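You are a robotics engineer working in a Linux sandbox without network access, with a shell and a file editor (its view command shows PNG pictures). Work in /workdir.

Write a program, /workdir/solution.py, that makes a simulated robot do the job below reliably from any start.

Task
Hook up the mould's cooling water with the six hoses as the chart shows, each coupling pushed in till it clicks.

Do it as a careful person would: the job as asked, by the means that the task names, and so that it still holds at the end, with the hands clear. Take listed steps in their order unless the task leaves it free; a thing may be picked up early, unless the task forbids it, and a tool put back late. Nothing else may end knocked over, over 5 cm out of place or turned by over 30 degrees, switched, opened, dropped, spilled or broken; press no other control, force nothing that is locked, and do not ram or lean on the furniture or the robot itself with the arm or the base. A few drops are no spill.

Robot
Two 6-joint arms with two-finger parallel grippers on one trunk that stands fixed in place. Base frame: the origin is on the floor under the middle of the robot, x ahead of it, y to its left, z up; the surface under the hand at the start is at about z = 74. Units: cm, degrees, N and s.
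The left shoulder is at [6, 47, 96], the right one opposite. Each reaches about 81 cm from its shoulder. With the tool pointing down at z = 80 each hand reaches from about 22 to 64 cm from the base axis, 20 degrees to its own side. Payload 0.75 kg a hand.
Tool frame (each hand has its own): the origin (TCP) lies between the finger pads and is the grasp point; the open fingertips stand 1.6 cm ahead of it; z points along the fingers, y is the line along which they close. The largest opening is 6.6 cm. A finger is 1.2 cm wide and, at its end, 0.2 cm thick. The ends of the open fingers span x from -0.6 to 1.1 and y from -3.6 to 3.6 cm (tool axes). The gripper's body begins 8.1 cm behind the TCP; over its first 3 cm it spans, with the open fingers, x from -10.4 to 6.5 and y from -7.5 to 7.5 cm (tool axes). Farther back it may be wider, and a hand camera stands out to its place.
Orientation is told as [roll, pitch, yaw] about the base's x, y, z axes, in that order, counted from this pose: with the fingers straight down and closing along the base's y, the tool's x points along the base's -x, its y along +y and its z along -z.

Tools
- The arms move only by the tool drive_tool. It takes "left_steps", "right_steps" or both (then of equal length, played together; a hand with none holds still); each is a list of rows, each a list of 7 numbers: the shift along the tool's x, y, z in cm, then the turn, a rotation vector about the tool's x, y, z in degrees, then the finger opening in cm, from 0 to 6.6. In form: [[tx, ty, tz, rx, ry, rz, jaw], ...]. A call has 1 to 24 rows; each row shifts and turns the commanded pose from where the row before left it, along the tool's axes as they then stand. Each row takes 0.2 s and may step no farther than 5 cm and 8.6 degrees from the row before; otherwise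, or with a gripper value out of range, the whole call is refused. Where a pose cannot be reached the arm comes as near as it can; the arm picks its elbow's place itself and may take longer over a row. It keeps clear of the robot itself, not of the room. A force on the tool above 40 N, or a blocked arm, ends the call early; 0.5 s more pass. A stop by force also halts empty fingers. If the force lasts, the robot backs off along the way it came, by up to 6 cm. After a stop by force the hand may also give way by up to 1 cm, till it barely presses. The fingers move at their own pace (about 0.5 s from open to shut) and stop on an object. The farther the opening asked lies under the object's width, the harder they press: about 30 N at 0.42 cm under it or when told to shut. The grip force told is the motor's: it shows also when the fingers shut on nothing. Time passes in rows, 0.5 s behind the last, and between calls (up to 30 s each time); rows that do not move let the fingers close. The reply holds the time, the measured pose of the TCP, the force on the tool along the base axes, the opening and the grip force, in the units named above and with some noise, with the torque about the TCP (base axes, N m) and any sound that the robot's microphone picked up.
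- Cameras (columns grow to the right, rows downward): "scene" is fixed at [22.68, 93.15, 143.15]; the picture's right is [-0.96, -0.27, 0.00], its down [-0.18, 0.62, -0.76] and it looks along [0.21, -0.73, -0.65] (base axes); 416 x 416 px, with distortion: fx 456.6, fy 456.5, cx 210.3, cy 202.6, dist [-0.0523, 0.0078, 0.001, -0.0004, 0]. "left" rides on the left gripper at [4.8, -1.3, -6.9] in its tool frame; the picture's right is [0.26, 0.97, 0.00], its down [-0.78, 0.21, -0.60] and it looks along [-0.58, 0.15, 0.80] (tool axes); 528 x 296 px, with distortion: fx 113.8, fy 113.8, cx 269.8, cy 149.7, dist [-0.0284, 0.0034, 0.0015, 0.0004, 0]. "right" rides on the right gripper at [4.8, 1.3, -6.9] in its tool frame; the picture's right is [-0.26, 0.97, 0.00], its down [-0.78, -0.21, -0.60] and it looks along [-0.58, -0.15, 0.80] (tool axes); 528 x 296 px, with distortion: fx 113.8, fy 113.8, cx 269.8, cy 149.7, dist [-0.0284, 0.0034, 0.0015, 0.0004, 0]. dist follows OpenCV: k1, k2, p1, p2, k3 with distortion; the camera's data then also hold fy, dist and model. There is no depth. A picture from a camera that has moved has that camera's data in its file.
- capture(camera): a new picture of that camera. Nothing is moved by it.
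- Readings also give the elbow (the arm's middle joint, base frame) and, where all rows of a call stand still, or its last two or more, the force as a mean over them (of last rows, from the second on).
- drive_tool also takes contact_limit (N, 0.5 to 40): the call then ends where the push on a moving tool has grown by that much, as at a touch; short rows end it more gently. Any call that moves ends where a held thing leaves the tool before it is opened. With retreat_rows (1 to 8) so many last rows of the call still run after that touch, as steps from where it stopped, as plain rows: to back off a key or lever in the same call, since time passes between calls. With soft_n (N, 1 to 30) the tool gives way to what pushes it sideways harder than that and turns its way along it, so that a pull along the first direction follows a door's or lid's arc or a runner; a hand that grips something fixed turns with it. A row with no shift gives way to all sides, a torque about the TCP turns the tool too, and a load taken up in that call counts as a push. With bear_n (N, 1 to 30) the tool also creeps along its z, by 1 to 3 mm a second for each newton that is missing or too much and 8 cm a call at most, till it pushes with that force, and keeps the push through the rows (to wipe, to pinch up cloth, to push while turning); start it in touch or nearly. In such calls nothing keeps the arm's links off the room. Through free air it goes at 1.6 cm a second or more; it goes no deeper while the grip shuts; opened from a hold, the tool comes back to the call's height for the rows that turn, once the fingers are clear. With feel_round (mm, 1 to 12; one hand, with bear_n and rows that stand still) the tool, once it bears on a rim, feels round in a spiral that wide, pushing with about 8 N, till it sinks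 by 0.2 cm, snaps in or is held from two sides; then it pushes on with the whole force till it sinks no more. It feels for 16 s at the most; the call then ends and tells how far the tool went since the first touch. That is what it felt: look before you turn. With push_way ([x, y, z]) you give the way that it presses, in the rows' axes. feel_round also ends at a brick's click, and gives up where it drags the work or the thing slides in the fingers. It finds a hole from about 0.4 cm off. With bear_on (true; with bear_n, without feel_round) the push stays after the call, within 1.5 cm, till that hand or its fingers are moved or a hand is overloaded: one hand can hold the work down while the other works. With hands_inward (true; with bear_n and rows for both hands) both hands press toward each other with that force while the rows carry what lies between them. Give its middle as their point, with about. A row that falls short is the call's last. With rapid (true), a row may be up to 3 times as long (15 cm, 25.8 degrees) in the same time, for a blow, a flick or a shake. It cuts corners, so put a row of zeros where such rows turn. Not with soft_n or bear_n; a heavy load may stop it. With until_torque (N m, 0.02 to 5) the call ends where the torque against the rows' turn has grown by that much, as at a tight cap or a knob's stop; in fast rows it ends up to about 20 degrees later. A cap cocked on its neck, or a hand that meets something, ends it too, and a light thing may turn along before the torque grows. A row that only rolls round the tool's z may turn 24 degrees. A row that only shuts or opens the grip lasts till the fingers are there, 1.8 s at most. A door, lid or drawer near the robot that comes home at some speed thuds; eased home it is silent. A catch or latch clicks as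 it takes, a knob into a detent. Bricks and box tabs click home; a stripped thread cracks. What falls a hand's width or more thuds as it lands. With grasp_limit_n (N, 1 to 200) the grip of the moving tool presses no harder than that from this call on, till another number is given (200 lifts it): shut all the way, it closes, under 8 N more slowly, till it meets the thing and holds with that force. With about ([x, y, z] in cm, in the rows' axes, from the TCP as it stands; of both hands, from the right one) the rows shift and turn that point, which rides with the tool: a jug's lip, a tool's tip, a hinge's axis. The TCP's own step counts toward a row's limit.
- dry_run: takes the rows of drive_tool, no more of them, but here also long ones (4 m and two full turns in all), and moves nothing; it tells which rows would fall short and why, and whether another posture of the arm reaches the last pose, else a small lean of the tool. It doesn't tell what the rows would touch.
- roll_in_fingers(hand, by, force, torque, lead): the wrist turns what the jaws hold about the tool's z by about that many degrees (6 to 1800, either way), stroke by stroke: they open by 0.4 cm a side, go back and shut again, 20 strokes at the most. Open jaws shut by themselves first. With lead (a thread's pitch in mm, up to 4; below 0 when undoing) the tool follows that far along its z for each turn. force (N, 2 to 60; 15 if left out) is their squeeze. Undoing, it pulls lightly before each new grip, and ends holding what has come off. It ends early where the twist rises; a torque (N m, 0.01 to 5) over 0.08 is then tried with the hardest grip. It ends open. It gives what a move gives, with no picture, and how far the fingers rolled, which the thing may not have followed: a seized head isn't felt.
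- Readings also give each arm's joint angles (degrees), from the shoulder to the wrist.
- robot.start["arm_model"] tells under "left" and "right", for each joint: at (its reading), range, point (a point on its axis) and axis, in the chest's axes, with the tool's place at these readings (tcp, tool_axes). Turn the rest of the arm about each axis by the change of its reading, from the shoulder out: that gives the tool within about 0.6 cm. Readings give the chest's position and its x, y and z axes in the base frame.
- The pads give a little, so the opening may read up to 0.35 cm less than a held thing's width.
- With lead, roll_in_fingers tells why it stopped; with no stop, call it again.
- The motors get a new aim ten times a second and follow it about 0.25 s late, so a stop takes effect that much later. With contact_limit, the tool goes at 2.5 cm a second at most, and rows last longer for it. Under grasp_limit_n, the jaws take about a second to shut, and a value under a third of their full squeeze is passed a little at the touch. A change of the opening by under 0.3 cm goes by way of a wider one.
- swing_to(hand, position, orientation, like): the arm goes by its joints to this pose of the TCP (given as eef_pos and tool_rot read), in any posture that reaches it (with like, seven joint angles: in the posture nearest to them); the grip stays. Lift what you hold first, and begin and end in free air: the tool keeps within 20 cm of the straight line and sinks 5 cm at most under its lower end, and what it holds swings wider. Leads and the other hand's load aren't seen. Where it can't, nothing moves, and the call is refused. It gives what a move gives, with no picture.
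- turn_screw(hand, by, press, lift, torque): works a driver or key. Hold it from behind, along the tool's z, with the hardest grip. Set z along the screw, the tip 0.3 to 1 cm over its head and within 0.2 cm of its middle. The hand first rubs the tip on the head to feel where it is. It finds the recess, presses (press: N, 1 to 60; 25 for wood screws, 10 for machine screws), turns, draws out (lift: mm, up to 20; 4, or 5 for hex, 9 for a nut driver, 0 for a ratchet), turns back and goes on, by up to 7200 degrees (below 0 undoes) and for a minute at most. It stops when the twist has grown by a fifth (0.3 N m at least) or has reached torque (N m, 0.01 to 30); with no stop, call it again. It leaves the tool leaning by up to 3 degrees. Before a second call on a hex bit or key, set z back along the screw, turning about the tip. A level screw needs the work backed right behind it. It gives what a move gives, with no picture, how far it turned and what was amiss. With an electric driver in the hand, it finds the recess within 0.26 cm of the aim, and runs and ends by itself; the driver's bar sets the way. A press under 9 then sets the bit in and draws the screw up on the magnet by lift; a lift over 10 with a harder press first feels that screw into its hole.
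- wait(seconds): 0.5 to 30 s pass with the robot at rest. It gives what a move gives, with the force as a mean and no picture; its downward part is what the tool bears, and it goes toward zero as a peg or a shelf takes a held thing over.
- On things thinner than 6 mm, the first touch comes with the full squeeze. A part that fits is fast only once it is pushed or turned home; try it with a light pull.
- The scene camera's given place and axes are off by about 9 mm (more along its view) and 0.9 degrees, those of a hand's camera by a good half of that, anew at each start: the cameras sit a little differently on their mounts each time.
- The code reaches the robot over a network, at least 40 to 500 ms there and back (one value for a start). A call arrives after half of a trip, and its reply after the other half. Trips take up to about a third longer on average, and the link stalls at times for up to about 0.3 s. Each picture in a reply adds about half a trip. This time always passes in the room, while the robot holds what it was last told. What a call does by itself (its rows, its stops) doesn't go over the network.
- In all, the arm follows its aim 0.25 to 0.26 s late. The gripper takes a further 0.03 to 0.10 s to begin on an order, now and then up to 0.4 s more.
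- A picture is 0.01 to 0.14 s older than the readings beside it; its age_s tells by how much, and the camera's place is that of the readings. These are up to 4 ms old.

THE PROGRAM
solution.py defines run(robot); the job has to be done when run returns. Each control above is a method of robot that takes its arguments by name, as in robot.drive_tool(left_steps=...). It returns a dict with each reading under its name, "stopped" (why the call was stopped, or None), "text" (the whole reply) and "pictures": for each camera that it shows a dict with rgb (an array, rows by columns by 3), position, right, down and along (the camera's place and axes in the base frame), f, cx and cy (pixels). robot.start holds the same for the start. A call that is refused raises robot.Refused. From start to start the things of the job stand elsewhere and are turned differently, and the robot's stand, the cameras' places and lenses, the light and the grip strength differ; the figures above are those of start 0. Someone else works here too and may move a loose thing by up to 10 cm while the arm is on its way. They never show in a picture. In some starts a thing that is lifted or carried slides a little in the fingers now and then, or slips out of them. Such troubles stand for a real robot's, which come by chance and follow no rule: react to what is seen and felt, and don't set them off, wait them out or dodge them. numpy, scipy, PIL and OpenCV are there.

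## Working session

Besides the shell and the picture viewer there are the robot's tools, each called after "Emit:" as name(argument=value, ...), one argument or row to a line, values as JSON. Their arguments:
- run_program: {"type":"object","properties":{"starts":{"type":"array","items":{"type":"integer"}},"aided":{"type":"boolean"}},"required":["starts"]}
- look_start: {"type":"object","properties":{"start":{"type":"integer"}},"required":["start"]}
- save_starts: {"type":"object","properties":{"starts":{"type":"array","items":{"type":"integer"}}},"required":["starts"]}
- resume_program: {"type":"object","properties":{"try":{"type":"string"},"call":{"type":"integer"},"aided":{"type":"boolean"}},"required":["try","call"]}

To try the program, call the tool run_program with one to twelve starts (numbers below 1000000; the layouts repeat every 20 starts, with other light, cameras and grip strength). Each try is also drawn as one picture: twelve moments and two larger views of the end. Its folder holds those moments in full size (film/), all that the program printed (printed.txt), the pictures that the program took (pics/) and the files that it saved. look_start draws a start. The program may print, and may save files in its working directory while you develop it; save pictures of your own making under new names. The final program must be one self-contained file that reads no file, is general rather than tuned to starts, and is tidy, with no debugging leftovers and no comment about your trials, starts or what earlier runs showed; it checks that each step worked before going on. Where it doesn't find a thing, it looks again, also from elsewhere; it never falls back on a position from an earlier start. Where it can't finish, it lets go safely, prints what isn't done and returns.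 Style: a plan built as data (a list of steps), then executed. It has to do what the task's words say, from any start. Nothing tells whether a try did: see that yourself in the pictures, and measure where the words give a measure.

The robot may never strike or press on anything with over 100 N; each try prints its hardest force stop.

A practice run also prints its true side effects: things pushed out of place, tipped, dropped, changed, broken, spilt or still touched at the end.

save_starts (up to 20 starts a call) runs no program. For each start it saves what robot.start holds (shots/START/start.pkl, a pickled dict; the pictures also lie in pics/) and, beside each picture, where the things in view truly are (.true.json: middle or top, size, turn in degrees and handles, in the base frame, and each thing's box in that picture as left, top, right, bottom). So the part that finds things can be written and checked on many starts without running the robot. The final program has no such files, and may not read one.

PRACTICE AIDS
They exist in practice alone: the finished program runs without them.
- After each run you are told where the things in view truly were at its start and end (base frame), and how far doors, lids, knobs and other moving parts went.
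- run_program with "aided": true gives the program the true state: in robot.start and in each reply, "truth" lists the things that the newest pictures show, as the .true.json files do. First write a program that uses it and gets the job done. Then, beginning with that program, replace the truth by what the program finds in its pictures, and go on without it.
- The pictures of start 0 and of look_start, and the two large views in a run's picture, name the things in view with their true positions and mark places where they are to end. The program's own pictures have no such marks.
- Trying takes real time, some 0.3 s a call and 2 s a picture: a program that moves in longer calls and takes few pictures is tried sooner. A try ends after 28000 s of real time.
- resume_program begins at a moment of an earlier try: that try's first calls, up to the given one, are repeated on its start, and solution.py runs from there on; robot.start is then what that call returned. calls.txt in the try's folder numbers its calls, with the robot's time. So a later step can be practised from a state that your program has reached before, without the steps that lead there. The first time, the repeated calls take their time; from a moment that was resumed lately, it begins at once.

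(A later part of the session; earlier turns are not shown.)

```bash
cd /workdir && wc -l src/*.py && cat build.py && cat src/a_base.py src/b_view.py src/c_ports.py
```

```text
   85 src/a_base.py
  153 src/b_view.py
  149 src/c_ports.py
  186 src/d_coupling.py
  201 src/e_arm.py
  557 src/f_job.py
   43 src/z_dev.py
 1374 total
import glob,sys,re
final='final' in sys.argv
out=''
for f in sorted(glob.glob('/workdir/src/[a-y]_*.py')): out+=open(f).read()
if final:
    lines=[]
    for l in out.split('\n'):
        if '#DEV' in l:
            rest=l.split('#DEV')[1].strip()
            if rest: lines.append(re.match(' *',l).group()+rest)
        else: lines.append(l)
    out='\n'.join(lines)
else:
    out+=open('/workdir/src/z_dev.py').read()+'\n'.join(a for a in sys.argv[1:])+'\n'
compile(out,'solution.py','exec');open('/workdir/solution.py','w').write(out);print(len(out.split('\n')),'lines')
"""Hooks up the mould's cooling water: six hoses, twelve couplings, each pushed in till it clicks.

The hand cameras find the ports and the couplings. Each coupling is gripped by its sleeve,
measured in the fingers right in front of its port, led along the port's axis and pushed home.
Lengths are in cm and forces in N.
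"""
import copy
import itertools
from dataclasses import dataclass

import cv2
import numpy as np
from scipy.optimize import least_squares
from scipy.spatial.transform import Rotation
from scipy.special import ndtr

# The ports from left to right, as the chart has them.
PORTS = ['cavity outer LOOP', 'cavity inner LOOP', 'IN 1', 'OUT 1',
         'RETURN 1', 'SUPPLY 1', 'SUPPLY 2', 'RETURN 2',
         'OUT 2', 'IN 2', 'core inner LOOP', 'core outer LOOP']

# Cavity half, manifold and core half: ring colours and the ports' distances from the first one.
BLOCKS = [(('black', 'black', 'blue', 'red'), np.array([0, 8.2, 12.8, 17.0])),
          (('red', 'blue', 'blue', 'red'), np.array([0, 4.2, 8.4, 12.6])),
          (('red', 'blue', 'black', 'black'), np.array([0, 4.2, 8.8, 17.0]))]
PORT_COLOURS = [colour for colours, _ in BLOCKS for colour in colours]
PORT_RADII = np.array([0.44, 0.86, 1.33])
TABLE_Z = 74.0
PORT_Z = TABLE_Z + 4.2
LYING_Z = TABLE_Z + 0.87

# A coupling along its axis, counted from its middle: from, to, radius, what it is made of.
PARTS = [(-3.9, -3.0, 0.46, 'colour'), (-3.0, -1.8, 0.58, 'steel'), (-1.8, 0.8, 0.87, 'colour'),
         (0.8, 1.6, 0.92, 'brass'), (1.6, 3.0, 0.41, 'brass')]
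TIP = 3.0
FERRULE = -2.65
DETENT = 1.0
SEATED = 1.4
# Where along a coupling the fingers may take it, and at what cost. Only a grip on the sleeve
# serves for plugging; by the ferrule or the hose it can be laid down in a better place.
SPOTS = {-0.7: 0, -1.2: 1.1, 0.1: 1.5, FERRULE: 4.5, -4.0: 5.5, -5.5: 6.5, -7.0: 7.5}
HOSE_LENGTH = {'blue': 39.0, 'red': 30.0, 'black': 26.0}

UP = np.array([0.0, 0.0, 1.0])
FINGERS_DOWN = np.diag([-1.0, 1.0, -1.0])


# ---------------------------------------------------------------- geometry

def norm(v):
    return np.linalg.norm(v, axis=-1)


def unit(v):
    return v / (norm(v)[..., None] + 1e-12)


def turn(rotvec):
    return cv2.Rodrigues(np.array(rotvec, float))[0]


def turn_of(R):
    return Rotation.from_matrix(R).as_rotvec()


def euler(order, degrees):
    return Rotation.from_euler(order, degrees, degrees=True).as_matrix()


def heading(yaw, rise=0.0):
    """Unit vectors for angles in radians."""
    yaw, rise = np.broadcast_arrays(yaw, rise)
    return np.stack([np.cos(yaw) * np.cos(rise), np.sin(yaw) * np.cos(rise), np.sin(rise)], -1)


def frame_along(axis):
    """Axes with x along the given one and y level."""
    side = unit(np.cross(UP, axis))
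    return np.stack([axis, side, np.cross(axis, side)], -1)


def grid(*values):
    return np.array(list(itertools.product(*values)), float)


# ---------------------------------------------------------------- pictures

# Weights of red, green and blue that tell a colour from grey.
TINT = {'brass': (0, 1.8, -1.8), 'red': (1.3, -1.8, 0.5), 'blue': (-1.2, 0, 1.2),
        'black': (-0.45, -0.45, -0.45)}

# Sections of a finger in the tool's axes: z, its span in x, and in y counted from its pad.
FINGER = [(1.6, (-0.05, 0.8), (0.03, 0.3)), (-1.0, (-0.95, 1.35), (0.27, 1.4)),
          (-3.5, (-1.7, 1.9), (0.55, 2.8)), (-5.5, (-2.0, 2.2), (0.9, 3.6))]
# The finger's edges that a hand camera sees: two points on each and the way outward.
FINGER_EDGES = np.array([[(-0.15, 0.04, 1.2), (-1.33, 0.37, -2.0), (0, -1, 0)],
                         [(0.89, 0.53, 1.2), (1.3, 1.36, -0.8), (1, 1, 0)]])


class View:
    """A hand camera's picture, balanced on the table's colour, with the camera's pose."""

    def __init__(self, picture, hand_p, hand_R, joints, width):
        self.joints, self.width = joints, width
        axes = np.array([picture['right'], picture['down'], picture['along']]).T
        self.mount_p = (np.array(picture['position']) - hand_p) @ hand_R
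        self.mount_R = hand_R.T @ Rotation.from_matrix(axes).as_matrix()
        self.place(hand_p, hand_R)
        self.focal = np.array([picture['f'], picture.get('fy', picture['f'])])
        self.middle = np.array([picture['cx'], picture['cy']])
        self.lens = np.array(picture.get('dist', np.zeros(5)))
        rgb = picture['rgb'].astype(np.float32)
        near = rgb[:len(rgb) * 2 // 5:2, ::2].reshape(-1, 3)
        white = np.median(near[near[:, 1] >= np.median(near[:, 1])], axis=0)
        self.rgb = rgb / np.maximum(white, 1)
        self.free = np.ones(rgb.shape[:2], np.float32)
        value = self.rgb.max(2)
        self.share = {name: np.clip(self.rgb @ np.float32(TINT[name]) * gain / (value + 0.1) - 0.25,
                                    0, 1) for name, gain in dict(brass=3, red=1.6, blue=1.6).items()}
        self.share['black'] = np.clip((0.68 - value) / 0.28, 0, 1) * np.clip(
            1 - self.share['red'] - self.share['blue'] - self.share['brass'], 0, 1)

    def place(self, tool_p, tool_R):
        """Put the camera where it is when the tool has this pose."""
        self.p, self.R = tool_p + tool_R @ self.mount_p, tool_R @ self.mount_R

    def _bend(self, flat):
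        k1, k2, p1, p2, k3 = self.lens
        x, y = flat[..., 0], flat[..., 1]
        r = np.minimum(x * x + y * y, 12)
        gain = 1 + r * (k1 + r * (k2 + r * k3))
        return np.stack([x * gain + 2 * p1 * x * y + p2 * (r + 2 * x * x),
                         y * gain + p1 * (r + 2 * y * y) + 2 * p2 * x * y], -1)

    def pixel(self, points):
        local = (points - self.p) @ self.R
        flat = np.clip(local[..., :2] / np.maximum(local[..., 2:], 0.01), -9, 9)
        return self._bend(flat) * self.focal + self.middle

    def ray(self, pixels):
        bent = flat = (pixels - self.middle) / self.focal
        for _ in range(6):
            flat = flat + bent - self._bend(flat)
        return unit(np.concatenate([flat, np.ones_like(flat[..., :1])], -1) @ self.R.T)

    def on_level(self, rays, z):
        """Where rays from the camera meet the height z."""
        return self.p + rays * ((z - self.p[2]) / np.minimum(rays[..., 2], -0.01))[..., None]

    def sample(self, image, points):
        where = self.pixel(points).astype(np.float32).reshape(len(points), -1, 2)
        values = cv2.remap(image, where, None, cv2.INTER_LINEAR)
        return values.reshape(points.shape[:-1] + image.shape[2:])

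    def hide(self, points):
        """Mark what lies behind the hull of these points as not seen."""
        hull = cv2.convexHull(np.round(self.pixel(points)).astype(np.int32))
        cv2.fillConvexPoly(self.free, hull, 0)


def finger_corners(width, sign):
    return np.array([(x, sign * (width / 2 + y), z) for z, xs, ys in FINGER
                     for x in xs for y in ys])


def edge_offsets(view, points, normals, tints, reach):
    """For outline points: how many pixels away their edge is, its clearness, and cm per pixel."""
    size = 0.01 / (norm(view.pixel(points + 0.01 * normals) - view.pixel(points)) + 1e-6)
    steps = np.arange(-2 * reach - 2, 2 * reach + 2.1, 0.25)
    line = points[:, None] + normals[:, None] * (size[:, None] * steps)[..., None]
    profile = np.einsum('ijk,ik->ij', view.sample(view.rgb, line), tints)
    free = view.sample(view.free, line)
    fall = np.maximum(profile[:, :-8] - profile[:, 8:], 0) * free[:, :-8] * free[:, 8:]
    steps = steps[4:-4]
    offset = steps[(fall * np.exp(-0.25 * (steps / reach) ** 2)).argmax(1)]
    for _ in range(3):
        near = fall * np.exp(-((steps - offset[:, None]) / 2) ** 4)
        offset = (near ** 2 @ steps) / ((near ** 2).sum(1) + 1e-9)
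    return offset, np.clip((near.max(1) - 0.06) / 0.2, 0, 1), size


def fit_outline(views, outline, p, R, spread, reaches=(3, 2.5, 2, 1.5, 1, 1, 1)):
    """Shift and turn a body till its outline lies on the edges in the views.

    outline(eye) gives points, outward normals and tints in the body's axes. spread is how far
    the pose may be off, along these axes and in degrees about them. The result is the pose and
    the share of the outline that was found.
    """
    spread = np.r_[spread[:3], np.radians(spread[3:])]
    total, found = np.zeros(6), 0.0
    for reach in reaches:
        rows = []
        for view in views:
            points, normals, tints = outline((view.p - p) @ R)
            if len(points):
                offset, clear, size = edge_offsets(view, p + points @ R.T, normals @ R.T, tints,
                                                   reach)
                slope = np.c_[normals, np.cross(points, normals)] / size[:, None]
                rows.append(np.c_[slope, offset, clear])
        if not rows:
            return p, R, 0.0
        rows = np.vstack(rows)
        slope, offset, clear = rows[:, :6], rows[:, 6], rows[:, 7]
        step = np.zeros(6)
        for scale in (1.0, 0.6, 0.5):
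            weight = clear / (1 + ((offset - slope @ step) / (scale * reach)) ** 2) / 0.7 ** 2
            step = np.linalg.solve(slope.T * weight @ slope + np.diag(spread ** -2),
                                   slope.T @ (weight * offset) - total / spread ** 2)
        p, R, total = p + R @ step[:3], R @ turn(step[3:]), total + step
        found = np.mean((clear > 0.2) & (abs(offset - slope @ step) < 0.8))
    return p, R, found


def find_mount_error(views):
    """How far the fingers show from where the camera's given place has them."""
    view = copy.copy(views[0])
    view.rgb = np.max([other.rgb for other in views], axis=0)
    view.free = np.ones_like(view.free)
    view.place(np.zeros(3), np.eye(3))

    def outline(eye):
        points, normals = [], []
        for sign, (start, end, outward) in itertools.product((-1, 1), FINGER_EDGES):
            line = (np.linspace(start, end, 12) + [0, view.width / 2, 0]) * [1, sign, 1]
            across = unit(np.cross(line[-1] - line[0], line - eye))
            points.append(line)
            normals.append(across * np.sign(across @ (outward * [1, sign, 1]))[:, None])
        return np.vstack(points), np.vstack(normals), np.tile(TINT['black'], (48, 1))

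    points, normals, _ = outline(view.p)
    shifts = grid(*[np.arange(-1.6, 1.7, 0.2)] * 3)[:, None]
    dark = np.clip((0.7 - view.rgb.max(2)) / 0.25, 0, 1)
    contrast = sum(weight * view.sample(dark, shifts + points + gap * normals).mean(1)
                   for gap, weight in ((-0.15, 3), (0.15, -1), (0.5, -1), (0.9, -1)))
    return fit_outline([view], outline, shifts[contrast.argmax(), 0], np.eye(3),
                       (1, 1, 1, 0.3, 0.3, 0.4), (4, 3, 2, 1.5, 1))[0]


# ---------------------------------------------------------------- ports

RING_LOOK = {'red': (1.1, 0.23, 0.2), 'blue': (0.17, 0.45, 1.03), 'black': (0.17, 0.17, 0.17)}
OPPONENT = np.float32([[0.33, 0.33, 0.33], [0.9, -0.9, 0], [0.45, 0.45, -0.9]])


def port_template(colour, radius):
    half = int(radius * 1.3 + 1)
    distance = np.hypot(*np.mgrid[-half:half + 1, -half:half + 1])
    image = np.ones(distance.shape + (3,))
    looks = [(0.13, 0.13, 0.13), (1.15, 0.9, 0.42), RING_LOOK[colour]]
    for ring, look in zip(PORT_RADII[::-1], looks[::-1]):
        cover = ndtr((ring / PORT_RADII[2] * radius - distance) / 1.1)[..., None]
        image += cover * (look - image)
    return image.astype(np.float32) @ OPPONENT.T


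def port_outline(colour, eye):
    angle = np.linspace(0, 2 * np.pi, 24, endpoint=False)
    outward = np.tile(np.c_[0 * angle, np.cos(angle), np.sin(angle)], (3, 1))
    points = outward * np.repeat(PORT_RADII, len(angle))[:, None]
    hole, brass, ring = (np.array(TINT[name]) for name in ('black', 'brass', colour))
    tints = np.repeat([hole - brass, brass - ring, ring], len(angle), axis=0)
    return points, unit(np.cross(np.cross([1, 0, 0], outward), points - eye)), tints


def fit_port(views, colour, place, axis, spread=(1.5, 1, 1, 0.1, 1, 2), reaches=(2, 1.5, 1, 1)):
    place, _, found = fit_outline(views, lambda eye: port_outline(colour, eye), place,
                                  frame_along(axis), spread, reaches)
    return place, found


def find_rings(view):
    """The open ports in a view, from left to right: their colours and rough places."""
    scale, hits = 130, []
    across, down = np.meshgrid(np.arange(-240, 241) / scale, np.arange(0, 190) / scale)
    for ahead in heading(np.array([-0.28, 0, 0.28])):
        rays = ahead + across[..., None] * np.cross(ahead, UP) - down[..., None] * UP
        image = view.sample(view.rgb, view.p + rays) @ OPPONENT.T
        for radius, colour in itertools.product(4.2 * 1.17 ** np.arange(9), RING_LOOK):
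            template = port_template(colour, radius)
            size = len(template)
            match = cv2.matchTemplate(image, template, cv2.TM_CCOEFF_NORMED)
            peaks = (match > 0.7) & (match == cv2.dilate(match, np.ones((5, 5))))
            hits += [(match[y, x], colour, ahead,
                      rays[y + size // 2, x + size // 2] * scale * PORT_RADII[2] / radius)
                     for y, x in zip(*np.nonzero(peaks))
                     if image[y:y + size, x:x + size, 2].std() > 0.03]
    rings = []
    for _, colour, ahead, way in sorted(hits, key=lambda hit: -hit[0]):
        if all(norm(np.cross(place - view.p, unit(way))) > 1 for _, place in rings):
            place, found = fit_port([view], colour, view.p + way, ahead, (2, 2, 2, 0.1, 5, 15),
                                    (1, 1, 1, 1))
            if found > 0.6:
                rings.append((colour, place))
    return sorted(rings, key=lambda ring: -unit((ring[1] - view.p)[:2])[1])


def match_block(view, rings, block):
    """The four rings that make up a block and its pose (x, y, yaw), or None."""
    colours, offsets = BLOCKS[block]
    best, least = None, 25
    for chosen in itertools.combinations(rings, 4):
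        if any((seen == 'red') != (due == 'red') for (seen, _), due in zip(chosen, colours)):
            continue
        rows, sides = [], []
        for (_, place), offset in zip(chosen, offsets):
            along = np.outer(unit(place - view.p), unit(place - view.p))
            weight = ((np.eye(3) - along) / 0.004 + along / 0.05) / norm(place - view.p)
            rows.append(np.c_[weight, weight * offset])
            sides.append(weight @ place)
        line, misfit = np.linalg.lstsq(np.vstack(rows), np.hstack(sides), rcond=None)[:2]
        cost = misfit[0] + ((norm(line[3:]) - 1) / 0.05) ** 2 + (line[5] / 0.1) ** 2
        if cost < least:
            best, least = (chosen, (line[0], line[1], np.arctan2(line[3], -line[4]))), cost
    return best


def port_poses(blocks):
    """The mouths of the twelve ports and their axes, which point into the blocks."""
    axes = np.repeat(heading(blocks[:, 2]), 4, axis=0)
    first = np.repeat(np.c_[blocks[:, :2], [PORT_Z] * 3], 4, axis=0)
    offsets = np.hstack([offsets for _, offsets in BLOCKS])
    return first + offsets[:, None] * np.cross(axes, UP), axes


def pair_rings(view, blocks, within, rings):
    """The pixel of each port that one of the rings (colour, pixel) clearly is."""
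    mouths, axes = port_poses(blocks)
    pairs = {}
    for colour, pixel in rings:
        ray = view.ray(pixel)
        off = norm(np.cross(mouths - view.p, ray))
        port = int(off.argmin())
        if (off[port] < within and ray @ axes[port] > 0.5
                and (colour == 'red') == (PORT_COLOURS[port] == 'red')):
            pairs[port] = pixel
    return pairs if len(pairs) > 2 else {}


def adjust_survey(arms, sights):
    """Fit the blocks' poses and the errors of the arms to the sights: (hand, view, rings).

    The result is the poses and, for each arm, how far its joints are from their readings; or
    None while a block has not been seen whole.
    """
    guesses, pairs = [[], [], []], []
    for _, view, rings in sights:
        pairs.append({})
        for block in range(3):
            match = match_block(view, rings, block)
            if match:
                guesses[block].append(match[1])
                pairs[-1].update({4 * block + i: view.pixel(ring[1])
                                  for i, ring in enumerate(match[0])})
    if not all(guesses):
        return None
    spread = np.r_[np.tile(np.radians([0.7, 0.7, 0.7, 2, 2, 2]), 2),
                   np.tile([0.2, 0.2, 0.2, 0.006, 0.006, 0.006], 2),
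                   np.tile([0.1, 0.1, 0.1, 0.003, 0.003, 0.003], len(sights))]

    def placed(x, index):
        """A view with the errors of its arm's joints, of its camera, and its own."""
        hand, view = sights[index][0], copy.copy(sights[index][1])
        errors = x[9:].reshape(-1, 6)
        p, R = arms[hand].pose(view.joints + errors[hand])
        error = errors[2 + hand] + errors[4 + index]
        view.place(p + R @ (error[:3] - arms[hand].mount_error), R @ turn(error[3:]))
        return view

    def misfit(x):
        mouths = port_poses(x[:9].reshape(3, 3))[0]
        off = np.vstack([placed(x, index).pixel(mouths[list(pair)]) - list(pair.values())
                         for index, pair in enumerate(pairs) if pair])
        return np.r_[x[9:] / spread, off.ravel() / 0.25]

    x = np.r_[np.ravel([np.median(guess, axis=0) for guess in guesses]), 0 * spread]
    for within in (1.2, 0.4, None):
        x = least_squares(misfit, x, x_scale='jac', loss='soft_l1', f_scale=4, max_nfev=20).x
        if within:
            pairs = [pair_rings(placed(x, index), x[:9].reshape(3, 3), within,
                                [(colour, view.pixel(place)) for colour, place in rings])
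                     for index, (_, view, rings) in enumerate(sights)]
            if len(set().union(*pairs)) < len(PORTS):
                return None
    note('survey', [sorted(pair) for pair in pairs], misfit(x).std())  #DEV
    return x[:9].reshape(3, 3), x[9:21].reshape(2, 6)
```

```bash
cd /workdir && cat src/d_coupling.py src/e_arm.py
```

```text
# ---------------------------------------------------------------- couplings and hoses

@dataclass(eq=False)
class Coupling:
    colour: str
    centre: np.ndarray
    axis: np.ndarray
    found: float = 1.0

    def seen_from(self, p, R):
        """The same coupling in the axes of a tool with this pose."""
        return Coupling(self.colour, (self.centre - p) @ R, self.axis @ R, self.found)


# Spots on and beside a coupling (along it, aside, toward the eye) and how much each counts.
BRASS_SPOTS = np.array([(1.2, 0, 0.9, 0.1), (1.2, 0.5, 0.7, 0.08), (1.2, -0.5, 0.7, 0.08),
                        (2.5, 0, 0.35, 0.1), (2.7, 1.1, 0, -0.05), (2.7, -1.1, 0, -0.05),
                        (4.2, 0, 0, -0.05), (0.1, 0, 0.85, -0.1)])
COLOUR_SPOTS = np.array(
    [(s, y, z, 0.055) for s in (-1.4, -0.5, 0.3) for y, z in ((-0.5, 0.7), (0, 0.85), (0.5, 0.7))]
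    + [(-3.6, 0, 0.45, 0.08), (-4.3, 0, 0.45, 0.065), (-2.3, 0, 0.58, -0.13),
       (-2.6, 0, 0.58, -0.13)]
    + [(s, y * sign, 0, -0.035) for s, y in ((-0.3, 1.3), (-1.3, 1.3), (-3, 1), (-4, 0.95))
       for sign in (-1, 1)])


def likeness(view, colour, centres, axes):
    """How much the picture looks like a coupling at each of these poses, up to 1."""
    side = unit(np.cross(view.p - centres, axes))
    frames = np.stack([axes, side, np.cross(axes, side)], 1)
    score = 0
    for name, spots in (('brass', BRASS_SPOTS), (colour, COLOUR_SPOTS)):
        image = view.share[name] * view.free
        score = score + view.sample(image, centres[:, None] + spots[:, :3] @ frames) @ spots[:, 3]
    return score


def part_hit(eye, points):
    """The part of a coupling that the ray from the eye through each point meets first, or -1."""
    start, end, radius = np.array([part[:3] for part in PARTS]).T
    start[0] -= 3
    ray = points - eye + 1e-9
    a, b = (ray[:, 1:] ** 2).sum(1)[:, None], (ray[:, 1:] @ eye[1:])[:, None]
    root = np.sqrt(np.maximum(b * b - a * (eye[1:] @ eye[1:] - radius ** 2), 0))
    ends = np.stack([(start - eye[0]) / ray[:, :1], (end - eye[0]) / ray[:, :1]])
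    enter = np.maximum((-b - root) / a, ends.min(0))
    hit = enter < np.minimum((-b + root) / a, ends.max(0))
    return np.where(hit.any(1), np.where(hit, enter, np.inf).argmin(1), -1)


def coupling_outline(colour, eye):
    """The borders of a coupling's coloured and brass parts as they show from the eye."""
    toward = np.arctan2(eye[2], eye[1])
    rows = []
    for start, end, radius, _ in PARTS:
        rim = np.arccos(min(radius / norm(eye[1:]), 1))
        rows += [(s, radius, toward + a, 1) for s in np.arange(start + 0.15, end - 0.1, 0.25)
                 for a in (-rim, rim)]
        rows += [(s, radius, toward + a, 0) for s in (start, end)
                 for a in np.linspace(0, 2 * np.pi, int(radius * 40), endpoint=False)]
    s, radius, angle, straight = np.array(rows).T
    points = np.c_[s, radius * np.cos(angle), radius * np.sin(angle)]
    tangents = np.c_[straight, (straight - 1) * np.sin(angle), (1 - straight) * np.cos(angle)]
    normals = unit(np.cross(tangents, points - eye))
    tints = np.array([TINT.get(colour if part[3] == 'colour' else part[3], (0, 0, 0))
                      for part in PARTS] + [(0, 0, 0)])
    change = [tints[part_hit(eye, points - gap * normals)]
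              - tints[part_hit(eye, points + gap * normals)] for gap in (0.004, 0.15)]
    keep = change[0].any(1) & (change[0] == change[1]).all(1)
    return points[keep], normals[keep], change[0][keep]


def fit_coupling(views, coupling, spread=(1, 1, 1, 0.1, 15, 15), R=None):
    R = frame_along(coupling.axis) if R is None else R
    p, R, found = fit_outline(views, lambda eye: coupling_outline(coupling.colour, eye),
                              coupling.centre, R, spread)
    return Coupling(coupling.colour, p, R[:, 0], found)


def find_couplings(view, colours, around, within):
    """The couplings of these colours near a place, found from their brass collars."""
    rows, columns = np.nonzero(view.share['brass'] * view.free > 0.3)
    seeds = view.on_level(view.ray(np.c_[columns, rows]), LYING_Z + 0.8)
    seeds = np.unique(np.round(seeds[norm(seeds[:, :2] - around[:2]) < within] / 0.4), axis=0) * 0.4
    if not len(seeds):
        return []
    rays = unit(seeds[::len(seeds) // 450 + 1] - view.p)

    def poses(rays, height, yaw, rise):
        axes = heading(yaw, rise)
        facing = unit(np.cross(axes, np.cross(axes, rays)))
        return view.on_level(rays, LYING_Z + 0.8 + height) - 1.2 * axes - 0.9 * facing, axes

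    coarse = grid(range(len(rays)), (0, 4.5), np.radians(np.arange(0, 360, 12)))
    seed = coarse[:, 0].astype(int)
    centres, axes = poses(rays[seed], coarse[:, 1], coarse[:, 2], 0)
    fine = grid((0, 1.5, 3.3, 5.5, 8), np.radians(np.arange(-18, 19, 6)),
                np.radians((-35, -15, 0, 15, 35, 55)))
    guesses = []
    for colour in colours:
        score = likeness(view, colour, centres, axes)
        while score.max() > 0.38:
            best = score.argmax()
            ray = rays[seed[best]]
            score[norm(rays[seed] - ray) * norm(centres[best] - view.p) < 1.2] = 0
            tries = poses(ray, fine[:, 0], coarse[best, 2] + fine[:, 1], fine[:, 2])
            fit = likeness(view, colour, *tries) - 0.008 * fine[:, 0] - 0.08 * abs(fine[:, 2])
            guesses.append((fit.max(), colour, tries[0][fit.argmax()], tries[1][fit.argmax()]))
    couplings = []
    for score, colour, centre, axis in sorted(guesses, key=lambda guess: -guess[0]):
        new = fit_coupling([view], Coupling(colour, centre, axis))
        score = max(score, likeness(view, colour, new.centre[None], new.axis[None])[0])
        new.like = score  #DEV
        if new.found + score > 0.95 and not any(in_line(view, new, old) for old in couplings):
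            couplings.append(new)
    return couplings


def in_line(view, one, other, within=1.1):
    """Whether the collars of two couplings show at the same place in the view."""
    first, second = (c.centre + 1.2 * c.axis - view.p for c in (one, other))
    return norm(np.cross(first, unit(second))) < within


def follow_hose(view, start, ends):
    """Follow the hose from a coupling. For each of the ends: how badly the picture agrees with
    a hose that leads there, and by how much that hose turns to the left on its way."""
    def tail(coupling):
        near, far = view.on_level(coupling.centre - np.outer([3.6, 4.6], coupling.axis) - view.p,
                                  LYING_Z)
        return near, np.arctan2(*(far - near)[1::-1])

    image = np.where(view.free > 0, np.minimum(1.3 * view.share[start.colour], 1), 0.7)
    image = image.astype(np.float32)
    stride, length = 0.8, HOSE_LENGTH[start.colour] - 1.2
    bends = np.array([-0.45, -0.3, -0.2, -0.11, -0.04, 0, 0.04, 0.11, 0.2, 0.3, 0.45])
    place, first_yaw = tail(start)
    places, yaws, costs = place[None], np.array([first_yaw]), np.zeros(1)
    goals = [tail(end) for end in ends]
    best = [(np.inf, 0.0)] * len(ends)
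    for gone in np.arange(stride, 1.3 * length, stride):
        yaws = (yaws[:, None] + bends).ravel()
        places = np.repeat(places, len(bends), axis=0) + stride * heading(yaws)
        costs = (costs[:, None] + 4 * bends ** 2).ravel() + 1 - view.sample(image, places)
        for i, (goal, yaw) in enumerate(goals):
            total = (costs + 3 * norm(places - goal) ** 2 + 8 * (1 + np.cos(yaws - yaw))
                     + ((gone / length - 1) / 0.12) ** 2)
            best[i] = min(best[i], (total.min(), yaws[total.argmin()] - first_yaw))
        order = costs.argsort()
        cells = np.round(np.c_[places[:, :2] / 0.25, yaws / 0.08]) @ [1e6, 1e3, 1]
        keep = order[np.sort(np.unique(cells[order], return_index=True)[1])[:700]]
        places, yaws, costs = places[keep], yaws[keep], costs[keep]
    return best


def find_held(view, tool_p, tool_R, colour):
    """The coupling between the fingers, in the tool's axes."""
    tries = grid(np.arange(-3.3, 1.7, 0.15), np.arange(0.3, 1.9, 0.15),
                 np.radians(np.arange(-40, 55, 5)))
    axes = np.c_[-np.cos(tries[:, 2]), 0 * tries[:, 2], np.sin(tries[:, 2])]
    centres = np.outer(tries[:, 1], UP) + [0.3, 0, 0] - tries[:, :1] * axes
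    centres, axes = tool_p + centres @ tool_R.T, axes @ tool_R.T
    view = copy.copy(view)
    view.free = np.ones_like(view.free)
    score = likeness(view, colour, centres, axes)
    fits = []
    for _ in range(4):
        best = score.argmax()
        R = np.c_[axes[best], tool_R[:, 1], np.cross(axes[best], tool_R[:, 1])]
        fits.append(fit_coupling([view], Coupling(colour, centres[best], axes[best]),
                                 (0.6, 0.1, 0.6, 0.1, 15, 2), R))
        score[(abs(tries - tries[best]) < (0.35, 0.35, 0.2)).all(1)] = -1
    return max(fits, key=lambda fit: fit.found).seen_from(tool_p, tool_R)


def spot_costs(view, coupling):
    """What speaks against each spot for the fingers, with the hoses that lie in their way."""
    beside = grid(SPOTS, (-1, 1), (-0.5, 0, 0.5), (1.35, 1.7), (0.3, 0.8))
    local = np.c_[beside[:, 0] + beside[:, 2], beside[:, 1] * beside[:, 3], beside[:, 4]]
    things = np.max([view.share[colour] for colour in HOSE_LENGTH], axis=0) * view.free
    seen = view.sample(things, coupling.centre + local @ frame_along(coupling.axis).T)
    seen = (seen > 0.6).reshape(len(SPOTS), 2, -1).mean(2)
    return {spot: cost + 16 * sides.min() + 3 * sides.sum()
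            for (spot, cost), sides in zip(SPOTS.items(), seen)}


# ---------------------------------------------------------------- arms

JOINTS = [0, 1, 3, 4, 5, 6]
OPEN = 6.6
# How far each joint gives, in radians for a N cm.
GIVE = np.radians(1 / np.array([3.5, 4.0, 6.5, 1.2, 3.0, 0.4])) / 100
LEAST_MOVE = np.radians([0.04, 0.05, 0.06, 0.12, 0.12, 0.4])
USUAL_LAGS = np.radians([(-0.15, 0.2), (-1.4, 0.7), (-0.4, 0.5), (-0.2, 0.2), (-0.3, 0.25),
                         (-0.15, 0.2)])


class Arm:
    """One arm. Its joints stop short of their aim, by friction and weight; this lag is learnt
    for each joint and direction and added to the aim."""

    def __init__(self, robot, side):
        self.robot, self.side = robot, side
        model = robot.start['arm_model'][side]
        chest = np.array(robot.start['chest position'])
        self.home_q = np.radians(model['at'])[JOINTS]
        self.limits = np.radians(model['range'])[JOINTS]
        self.pivots = np.array(model['point'])[JOINTS] + chest
        self.axes = unit(np.array(model['axis'])[JOINTS])
        self.home_p = np.array(model['tcp']) + chest
        self.home_R = Rotation.from_matrix(np.array(model['tool_axes']).T).as_matrix()
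        self.shoulder = self.pivots[1]
        self.sign = np.sign(self.shoulder[1])
        self.lags = USUAL_LAGS.copy()
        self.lag_doubt = np.tile([[0.2, 0.1], [0.1, 0.2]], (6, 1, 1))
        self.offset, self.mount_error = np.zeros(6), np.zeros(3)
        self.jaw, self.clicked = OPEN, False
        self._read(robot.start)
        self.aim = self.q

    def _read(self, reply):
        self.read_p = np.array(reply[self.side + '_eef_pos'])
        self.read_R = euler('xyz', reply[self.side + '_tool_rot']) @ FINGERS_DOWN
        self.q = self._solve(self.read_p, self.read_R,
                             np.radians(reply[self.side + '_joint angles'])[JOINTS])
        self.force = np.array(reply[self.side + '_wrist_force'])
        self.width = reply[self.side + '_grip_width']
        self._listen(reply)

    def _listen(self, reply):
        self.clicked |= any(word in str(reply.get('heard')) for word in ('snap', 'click'))

    def _forward(self, q):
        """The tool's pose at these joint angles, and its Jacobian."""
        R, t, axes, pivots = np.eye(3), np.zeros(3), [], []
        for axis, pivot, angle in zip(self.axes, self.pivots, q - self.home_q):
            axes.append(R @ axis)
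            pivots.append(R @ pivot + t)
            R = R @ turn(axis * angle)
            t = pivots[-1] - R @ pivot
        p = R @ self.home_p + t
        return p, R @ self.home_R, np.c_[np.cross(axes, p - np.array(pivots)), axes].T

    def _solve(self, p, R, q):
        weight = np.array([1, 1, 1, 20, 20, 20])
        for _ in range(40):
            now_p, now_R, jacobian = self._forward(q)
            error = np.r_[p - now_p, turn_of(R @ now_R.T)] * weight
            if norm(error) < 1e-3:
                break
            jacobian = jacobian * weight[:, None]
            step = np.linalg.solve(jacobian.T @ jacobian + 0.05 * np.eye(6), jacobian.T @ error)
            q = q + step * min(1, 0.3 / (abs(step[:5]).max() + 1e-9))
            q = np.r_[np.clip(q[:5], *self.limits[:5].T), (q[5] + np.pi) % (2 * np.pi) - np.pi]
        return q

    def joints_for(self, p, R, near=None):
        """What the joints read when the tool truly has this pose."""
        return self._solve(p, R, (self.q if near is None else near) + self.offset) - self.offset

    def pose(self, q=None):
        """Where the tool truly is, now or at these readings of the joints."""
        return self._forward((self.q if q is None else q) + self.offset)[:2]

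    def stretch(self, p, R):
        """The distance from the shoulder to the wrist at this pose; the arm is 60 cm long."""
        return norm(p - 20 * R[:, 2] - self.shoulder)

    def within_reach(self, p, R, most=57):
        """The place, drawn toward the arm's own side as far as its length demands."""
        while self.stretch(p, R) > most:
            p = p + 0.5 * unit((self.shoulder - p) * [0.5, 1, 0])
        return p

    def strain(self, p, R):
        """A cost for the joints being near the ends of their ranges at this pose."""
        q = self.joints_for(p, R, self.home_q)
        room = np.degrees(np.minimum(q - self.limits[:, 0], self.limits[:, 1] - q))
        return 0.4 * np.maximum([10, 14, 32, 10, 10, 14] - room, 0).sum()

    def peep(self, R):
        """The step aside that lets the camera see between the fingers what was right ahead."""
        return -0.8 * (1.3 * self.sign + self.mount_error[1]) * R[:, 1]

    def drive(self, aims, rest=0):
        """Lead the motors' aim through these joint angles. False if the call was stopped."""
        rows = []
        p, R, _ = self._forward(self.aim)
        for aim in aims:
            next_p, next_R, _ = self._forward(aim)
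            shift, spin = next_p - p, turn_of(R.T @ next_R)
            count = int(max(norm(shift) / 4.9, np.degrees(norm(spin)) / 8.5)) + 1
            for _ in range(count):
                rows.append(np.r_[shift @ R / count, np.degrees(spin) / count, self.jaw].tolist())
                R = R @ turn(spin / count)
            p, self.aim = next_p, aim
        rows += [[0, 0, 0, 0, 0, 0, self.jaw]] * rest
        for first in range(0, len(rows), 24):
            reply = self.robot.drive_tool(**{self.side + '_steps': rows[first:first + 24]})
            before = self.q  #DEV
            self._read(reply)
            log_move(self, before, aims, reply)  #DEV
            if reply['stopped'] or 'commanded pose is now' in reply['text']:
                self.aim = self.q
                return False
        return True

    def _line(self, q, p, R):
        """The joint angles on a straight way to a pose, the hand turning as its wrist allows."""
        start_p, start_R = self.pose(q)
        end = self.joints_for(p, R, q)
        middle_R = self.pose((q + end) / 2)[1] if abs(end - q)[5] > 2 else start_R
        first, second = turn_of(start_R.T @ middle_R), turn_of(middle_R.T @ R)
        angle = norm(first) + norm(second)
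        count = int(max(norm(p - start_p) / 3.6, np.degrees(angle) / 7)) + 1
        for share in np.arange(1, count + 1) / count:
            past = share * angle - norm(first)
            q = self.joints_for(start_p + share * (p - start_p),
                                middle_R @ turn(past * unit(first if past < 0 else second)), q)
            yield q

    def move(self, *poses, learn=True):
        """Go through these poses in straight lines and ease into the last one."""
        path = [self.q]
        for p, R in poses:
            path += self._line(path[-1], p, R)
        aims, way, lag = [], np.zeros(6), self.aim - self.q
        for before, q in zip(path, path[1:]):
            way = np.where(abs(q - before) > LEAST_MOVE, np.sign(q - before), way)
            lag = np.where(way == 0, lag, np.where(way > 0, self.lags[:, 1], self.lags[:, 0]))
            if not aims and norm(lag - self.aim + self.q) > 0.02:
                aims.append(before + 0.8 * lag + 0.2 * (self.aim - self.q))
            aims.append(q + lag)
        stride = norm(self.pose(path[-1])[0] - self.pose(path[-2])[0])
        to_go = np.array([0.6, 0.3, 0.1, 0]) / max(stride, 1) ** 0.6
        aims[-1:] = aims[-1] - np.outer(to_go, path[-1] - path[-2])
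        done = self.drive(aims)
        LOG.append(('way', way, lag, learn and done))  #DEV
        if done and learn:
            self._learn(way, min(norm(path[-1] - path[0]), 0.5))
        return done

    def check_aim(self):
        """In free air the aim lies near the joints; if it does not, the robot has reset it."""
        if abs(self.aim - self.q - USUAL_LAGS.mean(1)).max() > np.radians(2.6):
            note('RESYNC', np.degrees(self.aim - self.q))  #DEV
            self.lags, self.aim = USUAL_LAGS.copy(), self.q + USUAL_LAGS.mean(1)

    def _learn(self, way, travel):
        """Update the lags (a Kalman filter); a joint's two lags drift together with its load."""
        self.lag_doubt += (0.6 * travel) ** 2 * (1 + 0.2 * np.eye(2)) + 0.003
        for joint in np.flatnonzero(way):
            side, doubt = int(way[joint] > 0), self.lag_doubt[joint]
            gain = doubt[side] / (doubt[side, side] + 0.015)
            miss = self.aim[joint] - self.q[joint] - self.lags[joint, side]
            self.lags[joint] += gain * np.clip(miss, -0.015, 0.015)
            doubt -= np.outer(gain, doubt[side])

    def press(self, p, R, force):
        """Aim as far beyond the pose as it takes the soft joints to push there with this force."""
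        q = self.joints_for(p, R)
        way = np.clip((q - self.q) / (3 * LEAST_MOVE), -1, 1)
        lag = self.lags.mean(1) + way * (self.lags[:, 1] - self.lags[:, 0]) / 2
        return self.drive([q + lag + GIVE * (force @ self._forward(q)[2][:3])])

    def grip(self, jaw):
        """Stop pressing on anything, then move the fingers."""
        self.jaw = jaw
        return self.drive([self.q + self.lags.mean(1)], rest=2)

    def look(self):
        reply = self.robot.capture(camera=self.side)
        self._listen(reply)
        picture = reply['pictures'][self.side]
        log_picture(self, picture)  #DEV
        return self.correct(View(picture, self.read_p, self.read_R, self.q, self.width))

    def correct(self, view):
        """Give a view its true place and mark what the fingers hide."""
        p, R = self.pose(view.joints)
        view.place(p - R @ self.mount_error, R)
        view.free[:] = 1
        for sign in (-1, 1):
            view.hide(p + finger_corners(view.width, sign) @ R.T)
        return view
```

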